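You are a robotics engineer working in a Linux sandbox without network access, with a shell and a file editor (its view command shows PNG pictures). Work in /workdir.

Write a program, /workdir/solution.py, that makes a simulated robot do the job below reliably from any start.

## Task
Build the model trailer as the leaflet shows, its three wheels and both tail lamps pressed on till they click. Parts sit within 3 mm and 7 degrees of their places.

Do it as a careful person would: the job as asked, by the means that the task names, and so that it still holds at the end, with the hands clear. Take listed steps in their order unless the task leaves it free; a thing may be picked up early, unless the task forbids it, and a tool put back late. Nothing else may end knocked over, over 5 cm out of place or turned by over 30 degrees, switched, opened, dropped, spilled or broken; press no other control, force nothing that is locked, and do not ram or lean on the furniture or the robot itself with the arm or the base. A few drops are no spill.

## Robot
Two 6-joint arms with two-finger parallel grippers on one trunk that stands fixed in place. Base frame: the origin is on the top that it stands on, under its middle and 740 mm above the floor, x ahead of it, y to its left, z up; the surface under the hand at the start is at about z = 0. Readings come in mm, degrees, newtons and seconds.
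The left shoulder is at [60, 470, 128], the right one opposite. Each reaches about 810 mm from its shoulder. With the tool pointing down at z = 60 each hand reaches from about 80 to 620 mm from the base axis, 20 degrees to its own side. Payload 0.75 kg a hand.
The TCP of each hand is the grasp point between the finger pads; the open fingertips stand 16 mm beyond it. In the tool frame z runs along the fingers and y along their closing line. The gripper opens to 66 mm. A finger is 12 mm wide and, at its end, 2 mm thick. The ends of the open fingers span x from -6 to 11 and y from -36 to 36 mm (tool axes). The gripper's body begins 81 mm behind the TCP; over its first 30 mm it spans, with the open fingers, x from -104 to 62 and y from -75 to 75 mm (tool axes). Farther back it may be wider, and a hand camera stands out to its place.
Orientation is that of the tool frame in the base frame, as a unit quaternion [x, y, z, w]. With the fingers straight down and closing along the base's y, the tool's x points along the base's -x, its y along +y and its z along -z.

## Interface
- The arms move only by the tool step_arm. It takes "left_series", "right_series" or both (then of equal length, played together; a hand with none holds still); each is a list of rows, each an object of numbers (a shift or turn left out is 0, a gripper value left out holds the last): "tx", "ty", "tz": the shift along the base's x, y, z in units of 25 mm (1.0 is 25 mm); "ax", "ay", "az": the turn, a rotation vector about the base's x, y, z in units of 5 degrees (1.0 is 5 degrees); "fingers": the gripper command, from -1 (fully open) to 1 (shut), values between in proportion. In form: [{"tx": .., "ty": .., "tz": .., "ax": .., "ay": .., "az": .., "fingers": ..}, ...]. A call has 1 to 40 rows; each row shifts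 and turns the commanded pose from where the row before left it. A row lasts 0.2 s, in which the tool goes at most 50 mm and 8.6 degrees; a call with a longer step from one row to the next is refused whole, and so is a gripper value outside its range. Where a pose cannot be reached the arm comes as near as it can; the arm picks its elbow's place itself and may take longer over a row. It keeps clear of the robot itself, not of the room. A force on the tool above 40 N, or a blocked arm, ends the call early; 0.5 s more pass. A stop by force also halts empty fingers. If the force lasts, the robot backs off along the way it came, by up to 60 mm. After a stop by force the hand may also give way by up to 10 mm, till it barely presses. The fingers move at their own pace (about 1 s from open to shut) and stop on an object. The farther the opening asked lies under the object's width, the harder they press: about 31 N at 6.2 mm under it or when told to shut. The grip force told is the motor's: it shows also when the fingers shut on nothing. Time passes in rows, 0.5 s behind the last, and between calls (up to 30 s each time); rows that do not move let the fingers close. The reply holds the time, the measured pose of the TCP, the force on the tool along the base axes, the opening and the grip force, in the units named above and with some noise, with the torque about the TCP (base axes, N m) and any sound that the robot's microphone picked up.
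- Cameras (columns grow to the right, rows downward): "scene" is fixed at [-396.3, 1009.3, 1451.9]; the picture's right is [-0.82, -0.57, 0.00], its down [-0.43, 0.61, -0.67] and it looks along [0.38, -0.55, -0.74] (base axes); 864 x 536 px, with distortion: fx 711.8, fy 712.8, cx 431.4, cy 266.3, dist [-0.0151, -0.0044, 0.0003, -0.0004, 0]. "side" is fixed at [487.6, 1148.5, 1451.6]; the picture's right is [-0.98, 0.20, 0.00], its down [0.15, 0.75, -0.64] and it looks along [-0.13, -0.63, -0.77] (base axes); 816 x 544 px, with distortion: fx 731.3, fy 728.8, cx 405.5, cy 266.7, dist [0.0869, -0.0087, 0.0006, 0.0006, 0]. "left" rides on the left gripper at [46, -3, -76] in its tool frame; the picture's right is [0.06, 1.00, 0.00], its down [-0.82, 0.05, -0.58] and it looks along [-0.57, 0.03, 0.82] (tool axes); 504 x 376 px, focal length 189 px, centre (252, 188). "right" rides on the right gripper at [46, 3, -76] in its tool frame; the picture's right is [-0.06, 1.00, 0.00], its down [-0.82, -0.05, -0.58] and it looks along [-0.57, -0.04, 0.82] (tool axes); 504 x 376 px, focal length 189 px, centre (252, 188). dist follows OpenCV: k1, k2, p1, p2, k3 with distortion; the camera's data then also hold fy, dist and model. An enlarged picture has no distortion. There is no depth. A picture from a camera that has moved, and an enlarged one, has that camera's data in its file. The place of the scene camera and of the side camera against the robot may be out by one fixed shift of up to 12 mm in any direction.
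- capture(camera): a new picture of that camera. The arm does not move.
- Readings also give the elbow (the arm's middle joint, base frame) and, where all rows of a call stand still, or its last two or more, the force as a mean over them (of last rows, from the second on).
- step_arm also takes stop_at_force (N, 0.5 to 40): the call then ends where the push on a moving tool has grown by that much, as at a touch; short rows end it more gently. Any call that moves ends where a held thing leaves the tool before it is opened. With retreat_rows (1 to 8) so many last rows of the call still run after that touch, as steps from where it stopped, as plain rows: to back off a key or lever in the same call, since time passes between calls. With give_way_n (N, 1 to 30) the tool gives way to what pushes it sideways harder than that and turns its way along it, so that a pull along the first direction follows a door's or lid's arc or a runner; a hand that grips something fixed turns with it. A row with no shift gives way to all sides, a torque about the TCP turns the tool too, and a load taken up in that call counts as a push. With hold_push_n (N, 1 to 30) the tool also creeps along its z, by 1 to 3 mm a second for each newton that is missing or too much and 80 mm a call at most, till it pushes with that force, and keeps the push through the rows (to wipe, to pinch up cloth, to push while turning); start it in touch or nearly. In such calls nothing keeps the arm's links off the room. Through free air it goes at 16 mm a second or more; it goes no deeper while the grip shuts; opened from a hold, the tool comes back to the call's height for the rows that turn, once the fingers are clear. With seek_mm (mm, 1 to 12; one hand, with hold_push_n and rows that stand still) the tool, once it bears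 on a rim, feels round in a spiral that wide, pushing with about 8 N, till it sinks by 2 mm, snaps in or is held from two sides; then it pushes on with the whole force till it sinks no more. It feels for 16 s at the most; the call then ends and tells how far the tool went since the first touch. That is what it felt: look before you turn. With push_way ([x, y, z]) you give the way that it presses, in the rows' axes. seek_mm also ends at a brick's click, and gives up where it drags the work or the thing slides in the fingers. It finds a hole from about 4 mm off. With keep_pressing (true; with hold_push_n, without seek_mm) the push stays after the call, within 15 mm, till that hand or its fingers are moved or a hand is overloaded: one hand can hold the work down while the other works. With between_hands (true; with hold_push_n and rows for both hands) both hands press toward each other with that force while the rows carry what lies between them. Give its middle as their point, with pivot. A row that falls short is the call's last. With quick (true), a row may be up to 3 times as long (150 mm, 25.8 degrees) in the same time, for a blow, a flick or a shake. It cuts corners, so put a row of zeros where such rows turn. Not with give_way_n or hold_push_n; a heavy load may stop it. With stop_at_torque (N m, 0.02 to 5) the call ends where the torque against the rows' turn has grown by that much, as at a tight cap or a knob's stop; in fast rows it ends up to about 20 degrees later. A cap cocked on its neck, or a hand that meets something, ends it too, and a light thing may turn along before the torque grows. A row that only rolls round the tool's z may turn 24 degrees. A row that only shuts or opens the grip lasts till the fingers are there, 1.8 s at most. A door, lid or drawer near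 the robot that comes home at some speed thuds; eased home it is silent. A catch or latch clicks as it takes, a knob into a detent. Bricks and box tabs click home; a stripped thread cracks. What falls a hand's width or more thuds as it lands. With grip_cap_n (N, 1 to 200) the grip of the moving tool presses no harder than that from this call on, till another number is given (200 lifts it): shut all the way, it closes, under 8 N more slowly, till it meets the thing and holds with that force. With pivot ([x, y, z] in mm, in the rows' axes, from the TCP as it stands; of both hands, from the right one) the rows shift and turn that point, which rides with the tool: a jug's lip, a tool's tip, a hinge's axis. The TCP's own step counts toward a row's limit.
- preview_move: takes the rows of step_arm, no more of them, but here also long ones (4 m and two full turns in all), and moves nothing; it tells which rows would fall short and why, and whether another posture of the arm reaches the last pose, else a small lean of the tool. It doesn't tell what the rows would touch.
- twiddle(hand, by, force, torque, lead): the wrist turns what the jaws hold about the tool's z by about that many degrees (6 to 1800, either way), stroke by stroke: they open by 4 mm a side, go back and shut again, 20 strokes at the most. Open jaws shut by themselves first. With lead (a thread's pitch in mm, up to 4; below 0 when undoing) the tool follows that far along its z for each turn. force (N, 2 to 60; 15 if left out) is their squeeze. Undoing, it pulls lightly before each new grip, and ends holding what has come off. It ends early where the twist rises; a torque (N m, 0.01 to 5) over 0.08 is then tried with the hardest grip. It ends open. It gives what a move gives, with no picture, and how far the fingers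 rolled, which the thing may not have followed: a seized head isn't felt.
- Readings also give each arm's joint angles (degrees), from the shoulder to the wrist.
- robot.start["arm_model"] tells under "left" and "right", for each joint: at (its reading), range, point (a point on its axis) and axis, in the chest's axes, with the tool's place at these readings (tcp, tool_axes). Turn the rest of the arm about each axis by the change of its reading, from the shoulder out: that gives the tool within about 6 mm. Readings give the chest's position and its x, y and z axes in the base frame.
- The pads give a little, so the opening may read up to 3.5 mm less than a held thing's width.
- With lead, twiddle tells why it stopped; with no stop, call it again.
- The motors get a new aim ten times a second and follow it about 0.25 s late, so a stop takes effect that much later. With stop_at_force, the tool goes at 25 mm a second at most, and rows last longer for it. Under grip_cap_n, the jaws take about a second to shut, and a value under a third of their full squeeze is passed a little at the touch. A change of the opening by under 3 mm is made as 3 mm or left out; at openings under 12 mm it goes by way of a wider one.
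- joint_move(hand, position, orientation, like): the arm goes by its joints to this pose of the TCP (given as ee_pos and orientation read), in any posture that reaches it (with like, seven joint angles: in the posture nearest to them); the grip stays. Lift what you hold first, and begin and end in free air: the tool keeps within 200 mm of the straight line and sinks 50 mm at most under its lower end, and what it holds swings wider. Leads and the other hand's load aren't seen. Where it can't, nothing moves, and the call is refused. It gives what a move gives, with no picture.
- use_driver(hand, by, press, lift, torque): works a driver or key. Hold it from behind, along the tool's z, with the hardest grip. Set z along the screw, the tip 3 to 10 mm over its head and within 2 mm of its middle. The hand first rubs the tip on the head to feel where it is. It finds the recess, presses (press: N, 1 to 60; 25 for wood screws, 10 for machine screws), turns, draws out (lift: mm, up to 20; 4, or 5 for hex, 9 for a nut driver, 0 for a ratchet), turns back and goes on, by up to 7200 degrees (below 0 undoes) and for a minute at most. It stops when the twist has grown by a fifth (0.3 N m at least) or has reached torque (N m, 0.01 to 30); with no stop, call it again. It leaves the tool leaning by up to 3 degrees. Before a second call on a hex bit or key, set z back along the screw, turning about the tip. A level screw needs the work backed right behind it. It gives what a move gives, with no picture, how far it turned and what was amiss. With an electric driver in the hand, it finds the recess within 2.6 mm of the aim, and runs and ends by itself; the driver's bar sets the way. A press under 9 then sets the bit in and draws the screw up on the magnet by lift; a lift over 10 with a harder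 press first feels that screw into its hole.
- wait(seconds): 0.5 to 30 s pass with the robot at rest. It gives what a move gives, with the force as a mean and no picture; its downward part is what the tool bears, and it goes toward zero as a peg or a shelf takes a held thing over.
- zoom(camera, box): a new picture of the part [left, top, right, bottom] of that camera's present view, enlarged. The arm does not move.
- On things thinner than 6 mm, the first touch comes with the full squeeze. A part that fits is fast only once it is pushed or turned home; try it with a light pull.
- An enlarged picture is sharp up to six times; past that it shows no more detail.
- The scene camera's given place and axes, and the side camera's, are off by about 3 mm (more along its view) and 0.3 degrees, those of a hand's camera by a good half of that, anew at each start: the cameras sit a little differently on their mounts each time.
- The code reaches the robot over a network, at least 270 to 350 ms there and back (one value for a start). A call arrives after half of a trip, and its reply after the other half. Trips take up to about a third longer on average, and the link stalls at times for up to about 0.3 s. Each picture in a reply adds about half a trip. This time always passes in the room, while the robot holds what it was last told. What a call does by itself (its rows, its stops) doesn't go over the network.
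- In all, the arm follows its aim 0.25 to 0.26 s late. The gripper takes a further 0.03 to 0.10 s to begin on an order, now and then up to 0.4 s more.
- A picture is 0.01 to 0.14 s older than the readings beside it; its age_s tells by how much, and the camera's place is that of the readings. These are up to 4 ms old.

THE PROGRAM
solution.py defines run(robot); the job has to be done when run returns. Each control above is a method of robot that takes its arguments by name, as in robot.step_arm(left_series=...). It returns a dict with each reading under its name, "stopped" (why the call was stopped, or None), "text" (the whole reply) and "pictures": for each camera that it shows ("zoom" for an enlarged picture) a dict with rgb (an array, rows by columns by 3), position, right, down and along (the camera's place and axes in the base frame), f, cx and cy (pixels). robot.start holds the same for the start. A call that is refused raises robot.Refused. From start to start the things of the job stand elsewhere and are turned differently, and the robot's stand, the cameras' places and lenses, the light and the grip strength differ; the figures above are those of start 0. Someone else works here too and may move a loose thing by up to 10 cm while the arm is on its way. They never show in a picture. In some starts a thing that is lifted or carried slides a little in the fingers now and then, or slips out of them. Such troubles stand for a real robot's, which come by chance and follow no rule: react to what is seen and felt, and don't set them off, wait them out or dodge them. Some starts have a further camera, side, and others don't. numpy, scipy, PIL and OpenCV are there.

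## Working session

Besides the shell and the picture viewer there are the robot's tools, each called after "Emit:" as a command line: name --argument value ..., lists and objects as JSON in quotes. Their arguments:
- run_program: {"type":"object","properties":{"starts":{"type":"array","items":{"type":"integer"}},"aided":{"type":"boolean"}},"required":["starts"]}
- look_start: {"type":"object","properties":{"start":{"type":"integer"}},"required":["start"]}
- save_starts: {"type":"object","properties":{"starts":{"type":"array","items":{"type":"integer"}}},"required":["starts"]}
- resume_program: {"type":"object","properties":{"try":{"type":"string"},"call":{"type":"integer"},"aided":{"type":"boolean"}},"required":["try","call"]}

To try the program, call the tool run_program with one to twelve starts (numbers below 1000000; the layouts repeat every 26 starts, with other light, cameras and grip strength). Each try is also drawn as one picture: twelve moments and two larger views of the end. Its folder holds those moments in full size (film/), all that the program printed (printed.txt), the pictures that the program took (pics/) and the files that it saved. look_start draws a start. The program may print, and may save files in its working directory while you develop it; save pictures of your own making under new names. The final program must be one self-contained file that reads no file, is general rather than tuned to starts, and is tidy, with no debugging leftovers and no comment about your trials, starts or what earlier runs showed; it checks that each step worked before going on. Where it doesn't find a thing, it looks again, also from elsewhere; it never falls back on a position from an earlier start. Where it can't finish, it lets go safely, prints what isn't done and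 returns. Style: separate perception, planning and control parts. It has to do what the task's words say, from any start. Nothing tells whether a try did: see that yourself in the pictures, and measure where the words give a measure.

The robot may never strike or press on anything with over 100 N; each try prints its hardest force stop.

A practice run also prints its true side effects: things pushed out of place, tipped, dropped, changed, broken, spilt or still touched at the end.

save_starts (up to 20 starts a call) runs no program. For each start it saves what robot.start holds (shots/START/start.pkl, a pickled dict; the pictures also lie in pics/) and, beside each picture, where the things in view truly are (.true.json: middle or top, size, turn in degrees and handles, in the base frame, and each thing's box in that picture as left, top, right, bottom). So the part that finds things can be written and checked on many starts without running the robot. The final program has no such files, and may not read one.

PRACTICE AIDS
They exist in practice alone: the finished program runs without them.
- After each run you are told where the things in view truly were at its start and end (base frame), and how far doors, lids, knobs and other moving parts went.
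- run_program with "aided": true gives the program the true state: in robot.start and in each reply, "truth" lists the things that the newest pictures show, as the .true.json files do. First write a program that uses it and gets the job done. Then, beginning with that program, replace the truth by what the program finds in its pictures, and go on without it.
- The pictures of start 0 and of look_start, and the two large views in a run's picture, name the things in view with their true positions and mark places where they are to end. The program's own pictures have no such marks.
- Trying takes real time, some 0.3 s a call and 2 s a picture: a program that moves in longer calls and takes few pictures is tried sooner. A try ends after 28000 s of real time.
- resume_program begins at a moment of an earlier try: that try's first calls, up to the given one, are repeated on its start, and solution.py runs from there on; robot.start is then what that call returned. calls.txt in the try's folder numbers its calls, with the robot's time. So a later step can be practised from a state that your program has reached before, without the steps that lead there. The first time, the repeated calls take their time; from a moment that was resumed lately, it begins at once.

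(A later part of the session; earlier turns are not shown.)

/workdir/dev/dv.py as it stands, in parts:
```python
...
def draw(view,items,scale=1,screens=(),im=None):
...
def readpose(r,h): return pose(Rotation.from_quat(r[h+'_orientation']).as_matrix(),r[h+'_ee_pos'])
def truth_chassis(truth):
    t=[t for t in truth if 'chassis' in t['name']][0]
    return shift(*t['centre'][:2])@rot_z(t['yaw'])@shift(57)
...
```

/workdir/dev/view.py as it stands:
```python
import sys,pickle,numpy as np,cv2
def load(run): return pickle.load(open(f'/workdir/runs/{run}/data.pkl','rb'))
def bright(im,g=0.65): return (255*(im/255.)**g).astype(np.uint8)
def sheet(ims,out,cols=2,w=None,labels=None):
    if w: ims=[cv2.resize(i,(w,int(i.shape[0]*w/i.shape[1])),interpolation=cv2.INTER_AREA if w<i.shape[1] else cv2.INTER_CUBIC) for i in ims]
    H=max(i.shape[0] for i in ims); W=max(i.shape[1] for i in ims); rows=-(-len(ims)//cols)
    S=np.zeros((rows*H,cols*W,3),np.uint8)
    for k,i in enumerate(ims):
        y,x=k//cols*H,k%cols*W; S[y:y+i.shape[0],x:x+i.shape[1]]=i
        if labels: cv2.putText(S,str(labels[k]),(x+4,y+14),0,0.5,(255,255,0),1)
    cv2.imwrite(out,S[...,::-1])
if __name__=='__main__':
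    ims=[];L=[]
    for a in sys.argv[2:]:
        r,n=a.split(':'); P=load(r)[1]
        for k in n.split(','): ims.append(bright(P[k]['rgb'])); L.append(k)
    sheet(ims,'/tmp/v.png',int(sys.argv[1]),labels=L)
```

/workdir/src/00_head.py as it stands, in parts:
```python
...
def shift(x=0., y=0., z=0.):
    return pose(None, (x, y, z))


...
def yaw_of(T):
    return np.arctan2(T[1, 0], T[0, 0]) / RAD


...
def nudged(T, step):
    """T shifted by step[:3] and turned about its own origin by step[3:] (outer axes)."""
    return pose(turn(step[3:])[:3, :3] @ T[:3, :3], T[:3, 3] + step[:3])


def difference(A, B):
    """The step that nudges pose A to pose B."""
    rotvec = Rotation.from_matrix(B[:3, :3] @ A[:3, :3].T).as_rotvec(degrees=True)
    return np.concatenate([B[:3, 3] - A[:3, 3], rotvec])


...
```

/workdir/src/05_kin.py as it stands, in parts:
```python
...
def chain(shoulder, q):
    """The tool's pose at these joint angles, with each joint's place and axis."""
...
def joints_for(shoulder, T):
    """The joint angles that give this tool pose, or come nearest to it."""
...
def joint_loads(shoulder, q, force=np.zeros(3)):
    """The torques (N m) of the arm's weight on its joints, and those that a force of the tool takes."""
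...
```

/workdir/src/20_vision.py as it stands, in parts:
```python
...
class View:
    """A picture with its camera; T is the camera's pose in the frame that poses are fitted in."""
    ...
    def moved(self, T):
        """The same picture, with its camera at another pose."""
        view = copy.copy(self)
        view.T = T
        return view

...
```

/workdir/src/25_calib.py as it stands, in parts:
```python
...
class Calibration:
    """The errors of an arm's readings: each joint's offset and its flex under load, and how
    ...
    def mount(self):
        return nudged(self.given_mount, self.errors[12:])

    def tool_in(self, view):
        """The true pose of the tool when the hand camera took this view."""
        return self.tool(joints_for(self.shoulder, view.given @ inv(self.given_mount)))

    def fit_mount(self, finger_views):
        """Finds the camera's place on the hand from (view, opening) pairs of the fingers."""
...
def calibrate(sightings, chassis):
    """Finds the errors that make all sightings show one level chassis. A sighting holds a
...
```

```bash
cd /workdir && rm -f /tmp/v.png; cat > /tmp/t8.py <<'E'
exec(open('/workdir/dev/dv.py').read())
out=pickle.load(open('/tmp/obs.pkl','rb')); ims=[]
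for run in ['008_start4','008_start7']:
    L,P=load(run)
    for h,side in(('left',1),('right',-1)):
        S=[]
        p=P[h+'F0']; c=Calibration(np.array([60,470*side,128.]),inv(readpose(p['read'],h))@View(p).given)
        ok=c.fit_mount([(View(P[f'{h}Fz{k}']),g) for k,g in((0,66),(2,19.8))]); print(run,h,c.errors[12:15]); c.spread[12:15]=3
        if h=='left':
          for k,g in((0,66),(2,19.8)):
            v=View(P[f'{h}Fz{k}']).moved(c.mount); ims.append(draw(v,[(FINGERS[s],shift(0,s*g/2)) for s in FINGERS],1.5))
        for o in out[run,h]:
            if 'C' in o[0] or o[0][-2:] in('S0','S1'): v=View(P[o[0]]); S.append((c,v,Fit(o[1]@o[3],1,1,o[4])))
        C,m=calibrate(S,o[5]); print(difference(o[5],C),c.errors)
        for (c,v,f),mm in zip(S,m):
            T=C@inv(f.T)@v.T@inv(c.mount); q=joints_for(c.shoulder,c.tool_in(v))
            print('   ',q.round(0),joints_for(c.shoulder,T)-q,difference(C,c.tool_in(v)@c.mount@inv(v.T)@f.T),mm.round(1))
sheet(ims,'/tmp/v.png',2)
E
python /tmp/t8.py
```

```text
008_start4 left [-0.35  1.28  3.63]
[3.83 3.92 0.   0.   0.   0.8 ] [ 0.01 -0.11  0.05  1.86  0.1   1.87  0.    0.02 -0.01 -0.01  0.05  0.    1.1   0.02  2.53 -0.14 -0.17  0.01]
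    [-62.  42.  48.   1.  80.   2.] [-0.02 -0.12  0.24  0.04 -0.2  -0.03] [ 0.04  0.05  0.05  0.05  0.06 -0.01] 0.8
    [-63.  41.  49.   3.  81.   2.] [-0.04 -0.09  0.16  0.07 -0.13 -0.05] [ 0.    0.05 -0.03  0.02  0.08 -0.01] 0.8
    [-62.  40.  45.   2.  87.   2.] [-0.    0.25 -0.54 -0.05  0.35 -0.  ] [ 0.1   0.41 -0.34 -0.03 -0.07 -0.01] 2.6
    [-65.  50.  27.   2.  90. -89.] [-0.01 -0.09  0.22  0.02 -0.14 -0.07] [ 0.04 -0.02  0.24  0.01  0.01 -0.06] 1.5
    [-57.  23.  73.   2.  76.  92.] [-0.05  0.03 -0.11  0.11  0.12  0.01] [-0.01 -0.16 -0.12 -0.1   0.07  0.07] 1.6
    [ -62.   28.   67.    2.   67. -168.] [-0.05  0.11 -0.14  0.12  0.1  -0.07] [-0.13 -0.03  0.38 -0.11  0.05 -0.01] 1.8
    [-73.   3. 113.  40.  51. -44.] [-0.07  0.05 -0.11  0.02  0.21 -0.  ] [-0.08 -0.24  0.08 -0.12  0.04 -0.04] 1.2
    [-65.  18.  99.   2.  20.   2.] [ 0.03 -0.02  0.05 -0.16 -0.06  0.18] [-0.04 -0.02 -0.02  0.04 -0.01  0.03] 0.8
    [-42.  25.  87. -47.  58.  14.] [-0.04 -0.04  0.03  0.07 -0.06 -0.04] [-0.01 -0.02  0.   -0.03  0.06 -0.01] 0.8
    [-56.  -5. 129.  -1.  13.  45.] [-0.   -0.01 -0.14  0.18  0.26 -0.17] [-0.1  -0.22  0.01 -0.11 -0.04 -0.02] 1.5
008_start4 right [0.24 0.57 0.89]
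[ 1.85 -1.07  0.    0.    0.    0.17] [ 0.02 -0.15 -0.29 -0.23 -0.36  1.54  0.    0.    0.07 -0.07  0.01  0.    0.58  0.15  0.12 -0.    0.07  0.01]
    [55. 18. 86.  1. 66.  1.] [-0.01 -0.01  0.    0.03  0.02 -0.02] [ 0.08  0.04 -0.03 -0.01 -0.03 -0.  ] 0.4
    [57. 18. 86. -1. 66.  1.] [-0.04  0.    0.04  0.06 -0.11 -0.05] [-0.16 -0.25  0.21 -0.08 -0.01  0.  ] 1.6
    [56. 16. 83. -0. 72.  2.] [-0.04  0.06 -0.1   0.05  0.15 -0.07] [ 0.17  0.34  0.09  0.07 -0.1  -0.02] 1.8
    [ 52.   5.  99.   0.  62. -89.] [-0.09 -0.02 -0.    0.12  0.06 -0.11] [ 0.1   0.29 -0.08 -0.02 -0.09  0.01] 1.7
    [62. 36. 51. -0. 84. 92.] [-0.18  0.07 -0.2   0.27  0.19 -0.17] [-0.06  0.2  -0.23 -0.06 -0.24  0.  ] 2.5
    [  56.   10.   95.   -0.   57. -168.] [-0.19  0.13 -0.28  0.41  0.3  -0.37] [ 0.37 -0.19 -0.27 -0.03 -0.31 -0.06] 3.0
    [ 50.  26.  78.  32.  56. -31.] [-0.04 -0.09  0.23  0.15 -0.22 -0.14] [-0.04 -0.03  0.38 -0.12  0.02  0.07] 1.9
    [ 52. -17. 141.   0.  12.   1.] [ 0.08 -0.01 -0.02 -0.44  0.07  0.54] [ 0.07  0.04 -0.    0.02 -0.02  0.06] 0.9
    [ 81.   9. 111. -52.  56.  25.] [-0.11 -0.03 -0.07  0.19 -0.09 -0.27] [-0.01 -0.21  0.01 -0.   -0.14 -0.05] 2.0
    [ 62.   8. 113.  -2.  15.  44.] [-0.02  0.05 -0.16  0.42  0.17 -0.38] [ 0.16 -0.43 -0.16  0.01 -0.11 -0.03] 2.6
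008_start7 left [ 0.7  -2.58  0.33]
[5.83 4.87 0.   0.   0.   1.03] [ 0.02 -0.   -0.07  2.11  0.08  5.14  0.    0.    0.03  0.01 -0.02  0.    0.78 -0.78 -0.38  0.07  0.04  0.  ]
    [-68.  17.  88.   1.  65.   6.] [-0.06 -0.02  0.05  0.07 -0.02 -0.11] [ 0.21 -0.15  0.16 -0.03  0.04 -0.03] 1.6
    [-69.  17.  88.   3.  65.   5.] [-0.04  0.03 -0.05  0.07  0.03 -0.09] [-0.1   0.13 -0.02 -0.02  0.05 -0.03] 1.0
    [-68.  14.  85.   2.  72.   5.] [-0.   -0.02  0.05 -0.01 -0.05 -0.01] [ 0.09  0.02  0.1   0.02 -0.   -0.  ] 0.7
    [-75.  12.  90.   2.  65. -86.] [ 0.02 -0.02  0.01 -0.03 -0.02  0.05] [-0.05  0.13 -0.15  0.04 -0.01  0.02] 1.0
    [-57.  18.  80.   2.  74.  96.] [-0.01  0.06 -0.16  0.04  0.16 -0.06] [-0.11  0.   -0.29 -0.06 -0.01 -0.04] 1.5
    [ -68.    9.   96.    2.   58. -164.] [-0.06 -0.01  0.01  0.1   0.03 -0.09] [ 0.05 -0.18  0.01 -0.05  0.06  0.  ] 1.1
    [-69.   8. 106.  39.  51. -38.] [ 0.03 -0.03  0.02 -0.05 -0.02  0.1 ] [ 0.09 -0.24 -0.01 -0.02 -0.03  0.05] 1.1
    [-75.  -8. 133.   3.  12.   4.] [ 0.05  0.   -0.06 -0.44  0.12  0.52] [ 0.03 -0.05  0.04 -0.07 -0.02  0.07] 1.2
    [-43.   7. 112. -50.  57.  29.] [-0.05  0.01 -0.08  0.12  0.01 -0.15] [-0.06  0.01 -0.02 -0.07  0.03  0.01] 1.0
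    [-55.  -6. 131.  -4.  12.  51.] [-0.    0.    0.08  0.01 -0.17 -0.07] [-0.17  0.23 -0.03  0.09  0.02 -0.05] 1.3
008_start7 right [ 0.63  0.84 -1.11]
[-0.58 -0.49  0.    0.    0.   -0.03] [ 0.02 -0.4  -0.84 -0.24  1.01  0.14  0.    0.04  0.09  0.28  0.41  0.    1.83  0.52 -2.   -0.2  -0.11  0.  ]
    [69. 21. 80.  1. 69.  0.] [-0.04  0.02 -0.03  0.08  0.05 -0.07] [ 0.1   0.08  0.04  0.01 -0.08 -0.01] 0.9
    [70. 22. 80. -0. 69. -1.] [-0.06 -0.04  0.07  0.14 -0.07 -0.11] [ 0.19 -0.07  0.02 -0.08 -0.1  -0.02] 1.3
    [69. 20. 77. -0. 75.  0.] [-0.14 -0.11  0.11  0.18 -0.1  -0.18] [-0.14 -0.04 -0.4  -0.14 -0.11 -0.01] 2.5
    [ 73.  11.  91.   0.  65. -91.] [-0.23 -0.43  0.75  0.4  -0.82 -0.35] [ 0.13 -0.62  0.03 -0.57 -0.15 -0.02] 4.2
    [64. 37. 49. -0. 86. 91.] [-0.4   0.1  -0.22  0.56  0.22 -0.39] [-0.27  0.52 -0.75 -0.14 -0.5  -0.03] 6.1
    [  69.   13.   89.   -0.   60. -170.] [-0.46 -0.31  0.6   0.83 -0.64 -0.79] [ 0.11 -0.34  0.16 -0.54 -0.4  -0.11] 5.3
    [ 46.  26.  79.  32.  57. -33.] [-0.01 -0.06  0.34  0.04 -0.29  0.04] [ 0.15  0.12  1.14  0.03 -0.05  0.2 ] 6.4
    [ 75. -11. 134.   0.  14.  -0.] [ 0.24  0.03  0.09 -0.44 -0.25  0.73] [ 1.27 -0.76  0.04 -0.16 -0.09  0.05] 6.9
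    [ 93.  12. 106. -51.  58.  21.] [-0.12 -0.   -0.12  0.21 -0.04 -0.33] [-0.1  -0.16 -0.03  0.07 -0.12 -0.05] 2.4
    [ 63.   8. 113.  -2.  17.  42.] [-0.03  0.05 -0.06  0.42  0.09 -0.33] [ 0.44 -0.11  0.12  0.01 -0.16  0.01] 2.9
```

View /tmp/v.png

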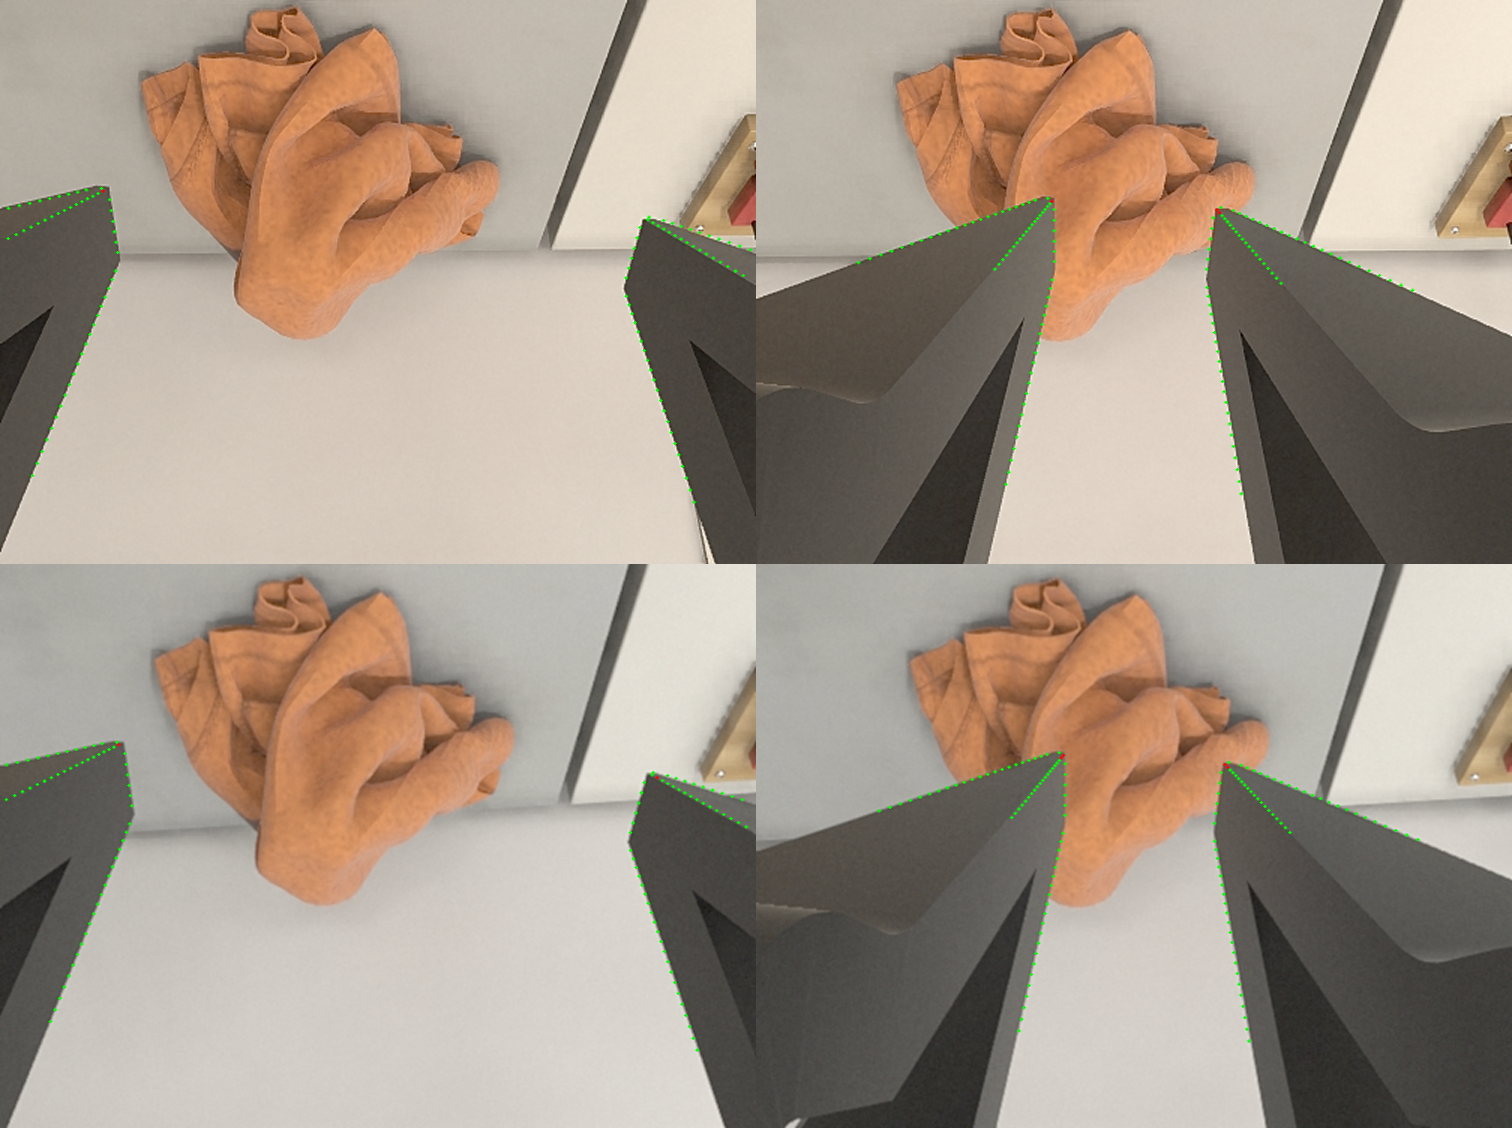

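```bash
cd /workdir && cat > /tmp/t9.py <<'E'
exec(open('/workdir/dev/dv.py').read())
from scipy.optimize import least_squares
out=pickle.load(open('/tmp/obs.pkl','rb'))
for (run,h),obs in out.items():
    sh=np.array([60,470*(1 if h=='left' else -1),128.])
    M=[inv(o[2])@o[1] for o in obs]; M0=nudged(M[0],np.mean([difference(M[0],m) for m in M],0))
    obs=obs[:4]+[o for o in obs if 'C' in o[0]]
    if (run,h)==('008_start15','right'): obs=obs[:-2]; obs=obs[4:]
    Q=[joints_for(sh,o[1]@inv(M0)) for o in obs]; G=[joint_loads(sh,q)[0] for q in Q]; C0=obs[0][5]
    W=[np.linalg.cholesky(np.linalg.inv(np.linalg.inv(o[4])+np.diag([.12]*3+[.02]*3)**2)).T for o in obs]
    def err(x):
        E=[]
        for o,q,g in zip(obs,Q,G):
            T=chain(np.zeros(3),q+x[:6]+x[15:21]*g+x[27:33]*np.tanh(g/0.05))[0]
            T=shift(*sh)@nudged(np.eye(4),x[21:27])@T
            C=nudged(C0,np.r_[x[12:14],0,0,0,x[14]])
            E.append(difference(C,T@nudged(M0,x[6:12])@o[3]))
        return np.array(E)
    for kind in ('','flex','base','play','base flex'):
        sig=np.r_[[5]*6,2,2,3,.5,.5,.5,.6,.6,.4,[1 if 'flex' in kind else 1e-6]*6,np.array([3,3,3,.5,.5,1e-6])*(1 if 'base' in kind else 1e-6),np.array([0,0,0,.5,.5,0])*('play' in kind)+1e-6]
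        fr=sig>1e-4
        def full(y): x=np.zeros(33); x[fr]=y*sig[fr]; return x
        r=least_squares(lambda y:np.r_[np.concatenate([w@e for w,e in zip(W,err(full(y)))]),y],np.zeros(fr.sum()),method='lm'); x=full(r.x)
        print(run[4:],h,f'{kind:10s} chi {2*r.cost:6.1f}',x[:6],x[6:12],x[16:20] if 'flex' in kind else '',x[21:26] if 'base' in kind else '',x[30:32] if 'play' in kind else '')
E
python /tmp/t9.py
```

```text
start4 left            chi   72.2 [-0.51  0.15 -0.11  1.85  0.13  1.82] [ 1.08 -0.03  2.51 -0.16 -0.2   0.01]   
start4 left flex       chi   62.9 [-0.51 -0.04  0.09  1.85  0.1   1.83] [ 1.07 -0.    2.48 -0.16 -0.18  0.01] [ 0.02 -0.02 -0.03  0.04]  
start4 left base       chi   55.9 [-0.64  0.22 -0.03  1.83  0.06  1.78] [ 1.09  0.08  2.77 -0.12 -0.2   0.01]  [ 1.71 -0.41  0.87  0.   -0.11] 
start4 left play       chi   68.1 [-0.5   0.17 -0.11  1.84  0.15  1.83] [ 1.04 -0.04  2.35 -0.17 -0.18  0.02]   [-0.05 -0.05]
start4 left base flex  chi   50.0 [-0.63 -0.11  0.2   1.83  0.08  1.8 ] [ 1.14  0.09  2.68 -0.12 -0.21  0.01] [ 0.02 -0.04  0.03  0.05] [ 1.85 -0.79  0.46  0.1  -0.06] 
start4 right            chi   87.8 [ 0.26 -0.11 -0.1  -0.27 -0.32  1.53] [ 0.62  0.13  0.39 -0.01  0.06  0.01]   
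start4 right flex       chi   78.4 [ 0.25 -0.11 -0.7  -0.23 -0.37  1.51] [0.58 0.17 0.18 0.   0.09 0.01] [-0.01  0.19 -0.06 -0.1 ]  
start4 right base       chi   41.5 [ 0.04 -0.15 -0.06 -0.32 -0.39  1.45] [ 0.67  0.38  0.69  0.09  0.05 -0.  ]  [-1.81  0.68  1.13  0.05  0.29] 
start4 right play       chi   82.0 [ 0.25 -0.12 -0.1  -0.24 -0.34  1.51] [ 0.66  0.15  0.45 -0.01  0.06  0.01]   [-0.    0.04]
start4 right base flex  chi   40.7 [ 0.03 -0.21 -0.24 -0.31 -0.39  1.44] [ 0.67  0.38  0.55  0.09  0.05 -0.  ] [-0.    0.06 -0.05 -0.04] [-1.75  0.76  1.01 -0.01  0.31] 
start7 left            chi   39.6 [-0.84  0.07 -0.07  2.12  0.1   5.04] [ 0.68 -0.89 -0.38  0.06  0.03  0.09]   
start7 left flex       chi   39.0 [-0.84  0.13 -0.08  2.12  0.1   5.04] [ 0.65 -0.88 -0.36  0.06  0.03  0.09] [-0.01 -0.   -0.02 -0.01]  
start7 left base       chi   27.1 [-0.91 -0.    0.03  2.11  0.05  5.03] [ 0.68 -0.85 -0.22  0.08  0.03  0.09]  [ 1.37 -1.7   0.36  0.05 -0.02] 
start7 left play       chi   39.1 [-0.84  0.07 -0.07  2.13  0.09  5.04] [ 0.65 -0.88 -0.4   0.06  0.03  0.09]   [-0.02  0.  ]
start7 left base flex  chi   26.4 [-0.91  0.06 -0.07  2.11  0.03  5.04] [ 0.7  -0.85 -0.04  0.08  0.02  0.09] [-0.    0.03  0.07  0.03] [ 1.36 -1.71  0.61 -0.01 -0.05] 
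start7 right            chi  406.4 [ 0.03  0.06 -0.66 -0.36  1.02  0.13] [ 1.59  0.49 -2.52 -0.2  -0.06 -0.02]   
start7 right flex       chi  356.4 [ 0.01 -0.49 -0.92 -0.33  0.95  0.08] [ 1.62  0.51 -1.76 -0.2  -0.06 -0.02] [0.04 0.14 0.38 0.41]  
start7 right base       chi   40.1 [-0.13 -0.61 -0.19 -0.5   0.82 -0.16] [ 1.3   1.25 -1.29  0.04  0.03 -0.06]  [-0.63  1.03  0.37  0.01  0.75] 
start7 right play       chi  399.4 [ 0.04  0.01 -0.62 -0.37  1.03  0.15] [ 1.61  0.46 -2.3  -0.2  -0.07 -0.02]   [0.07 0.01]
start7 right base flex  chi   36.4 [-0.11 -0.51  0.23 -0.53  0.84 -0.13] [ 1.31  1.26 -1.12  0.04  0.02 -0.06] [-0.   -0.13  0.02  0.01] [-0.69  0.77  0.61  0.06  0.76] 
start15 left            chi   95.6 [ 0.57  0.12 -0.13 -0.06  1.3  -2.48] [-1.29  0.04  1.15 -0.04  0.26 -0.02]   
start15 left flex       chi   65.8 [ 0.56  0.36  0.9  -0.05  1.41 -2.44] [-1.27  0.17  0.25 -0.01  0.21 -0.03] [-0.02 -0.28 -0.13 -0.64]  
start15 left base       chi   28.3 [ 0.38  0.29 -0.12 -0.12  1.25 -2.55] [-1.09  0.35  1.4   0.05  0.18 -0.04]  [ 1.71  0.35  1.56  0.08 -0.25] 
start15 left play       chi   93.5 [ 0.57  0.11 -0.12 -0.06  1.78 -2.48] [-1.26  0.06  1.16 -0.04  0.24 -0.02]   [ 0.03 -0.48]
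start15 left base flex  chi   26.2 [ 0.39  0.43  0.37 -0.1   1.27 -2.53] [-1.08  0.34  1.45  0.05  0.16 -0.04] [-0.   -0.13  0.14 -0.1 ] [ 1.63  0.31  1.74 -0.03 -0.26] 
start15 right            chi   27.7 [ 0.05  0.29 -0.7  -0.37  1.    0.59] [ 0.73  1.32 -3.63  0.24  0.04 -0.06]   
start15 right flex       chi   21.2 [ 0.06  0.11 -0.29 -0.38  0.94  0.67] [ 0.7   1.33 -3.06  0.24  0.05 -0.06] [ 0.02 -0.11 -0.03  0.3 ]  
start15 right base       chi   16.8 [ 0.1   0.23 -0.6  -0.44  0.95  0.51] [ 0.59  1.29 -3.51  0.27  0.07 -0.06]  [ 0.88  0.62 -0.15  0.12  0.13] 
start15 right play       chi   25.9 [ 0.06  0.31 -0.7  -0.39  1.02  0.61] [ 0.67  1.32 -3.75  0.25  0.06 -0.06]   [-0.06 -0.05]
start15 right base flex  chi   14.5 [ 0.12 -0.23 -0.36 -0.41  0.87  0.55] [ 0.72  1.28 -2.86  0.26  0.06 -0.06] [ 0.03 -0.01  0.11  0.21] [ 1.38  1.11  0.37 -0.02  0.18] 
```

```bash
cd /workdir && cat > dev/truth.py <<'E'
import json,glob
def truth(n):
    T={}
    for f in glob.glob(f'/workdir/shots/{n}/pics/*.true.json')+glob.glob(f'/workdir/shots/{n}/*.true.json'):
        j=json.load(open(f))
        for t in (j if isinstance(j,list) else j.get('things',[])): T[t['name'],tuple(t['centre'])]=t
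    return list(T.values())
E
python - <<'E'
exec(open('/workdir/dev/dv.py').read())
from truth import truth
for n in range(20):
    T=truth(n); C=truth_chassis(T); o=[t for t in T if 'chassis' not in t['name']]
    near=sorted(o,key=lambda t:abs(t['centre'][1]))[:3]
    print(n,C[:2,3].round(0),round(yaw_of(C)),len(o),[(t['name'].split()[-1],*map(int,t['centre'][:2])) for t in near],'yr',int(min(t['centre'][1] for t in o)),int(max(t['centre'][1] for t in o)),'xr',int(min(t['centre'][0] for t in o)),int(max(t['centre'][0] for t in o)))
E
```

```text
0 [269.  21.] 41 15 [('can', 172, -206), ('can', 250, -220), ('wheel', 235, 223)] yr -382 393 xr 143 472
1 [300.   6.] 26 15 [('can', 166, -214), ('wheel', 235, 223), ('board', 370, 224)] yr -383 433 xr 145 460
2 [315.  33.] 87 15 [('wheel', 235, 223), ('board', 370, 224), ('board', 430, 224)] yr -386 393 xr 143 430
3 [395.  -1.] 33 15 [('wheel', 286, 173), ('board', 420, 174), ('board', 480, 174)] yr -434 343 xr 195 480
4 [338. -56.] -91 15 [('can', 167, -208), ('wheel', 235, 223), ('board', 370, 224)] yr -380 393 xr 153 430
5 [296.  44.] 22 15 [('can', 142, -215), ('wheel', 236, 223), ('board', 370, 224)] yr -375 393 xr 142 430
6 [244. -33.] -162 15 [('can', 162, -206), ('wheel', 235, 223), ('board', 370, 224)] yr -380 393 xr 162 430
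7 [242.  14.] -160 15 [('wheel', 236, 223), ('board', 370, 224), ('board', 430, 224)] yr -380 393 xr 143 430
8 [187. -26.] 168 15 [('wheel', 185, 173), ('board', 320, 174), ('board', 380, 174)] yr -431 343 xr 105 380
9 [317.  15.] 89 15 [('wheel', 285, 173), ('board', 420, 174), ('board', 480, 174)] yr -445 343 xr 191 480
10 [260.   5.] 151 15 [('wheel', 235, 223), ('board', 370, 224), ('board', 430, 224)] yr -382 393 xr 143 430
11 [304.  -8.] 125 15 [('wheel', 285, 173), ('board', 420, 174), ('board', 480, 174)] yr -432 343 xr 186 480
12 [285. -10.] 172 15 [('mudguard', 192, 167), ('wheel', 286, 173), ('board', 420, 174)] yr -425 343 xr 191 480
13 [315. -17.] 27 15 [('wheel', 285, 173), ('board', 420, 174), ('board', 480, 174)] yr -427 343 xr 197 480
14 [285. -33.] -3 15 [('can', 116, -209), ('wheel', 185, 223), ('board', 320, 224)] yr -377 393 xr 100 380
15 [311. -44.] 9 15 [('wheel', 185, 223), ('board', 320, 224), ('board', 380, 224)] yr -382 393 xr 112 380
16 [249.  17.] -162 15 [('can', 219, -205), ('wheel', 235, 223), ('board', 370, 224)] yr -380 393 xr 149 430
17 [282.   5.] -27 15 [('wheel', 285, 223), ('board', 420, 224), ('board', 480, 224)] yr -380 393 xr 193 480
18 [299. -32.] -32 15 [('can', 246, -216), ('wheel', 236, 223), ('board', 370, 224)] yr -372 393 xr 235 430
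19 [278. -48.] -124 15 [('can', 267, -210), ('wheel', 236, 223), ('board', 370, 224)] yr -382 393 xr 150 430
```

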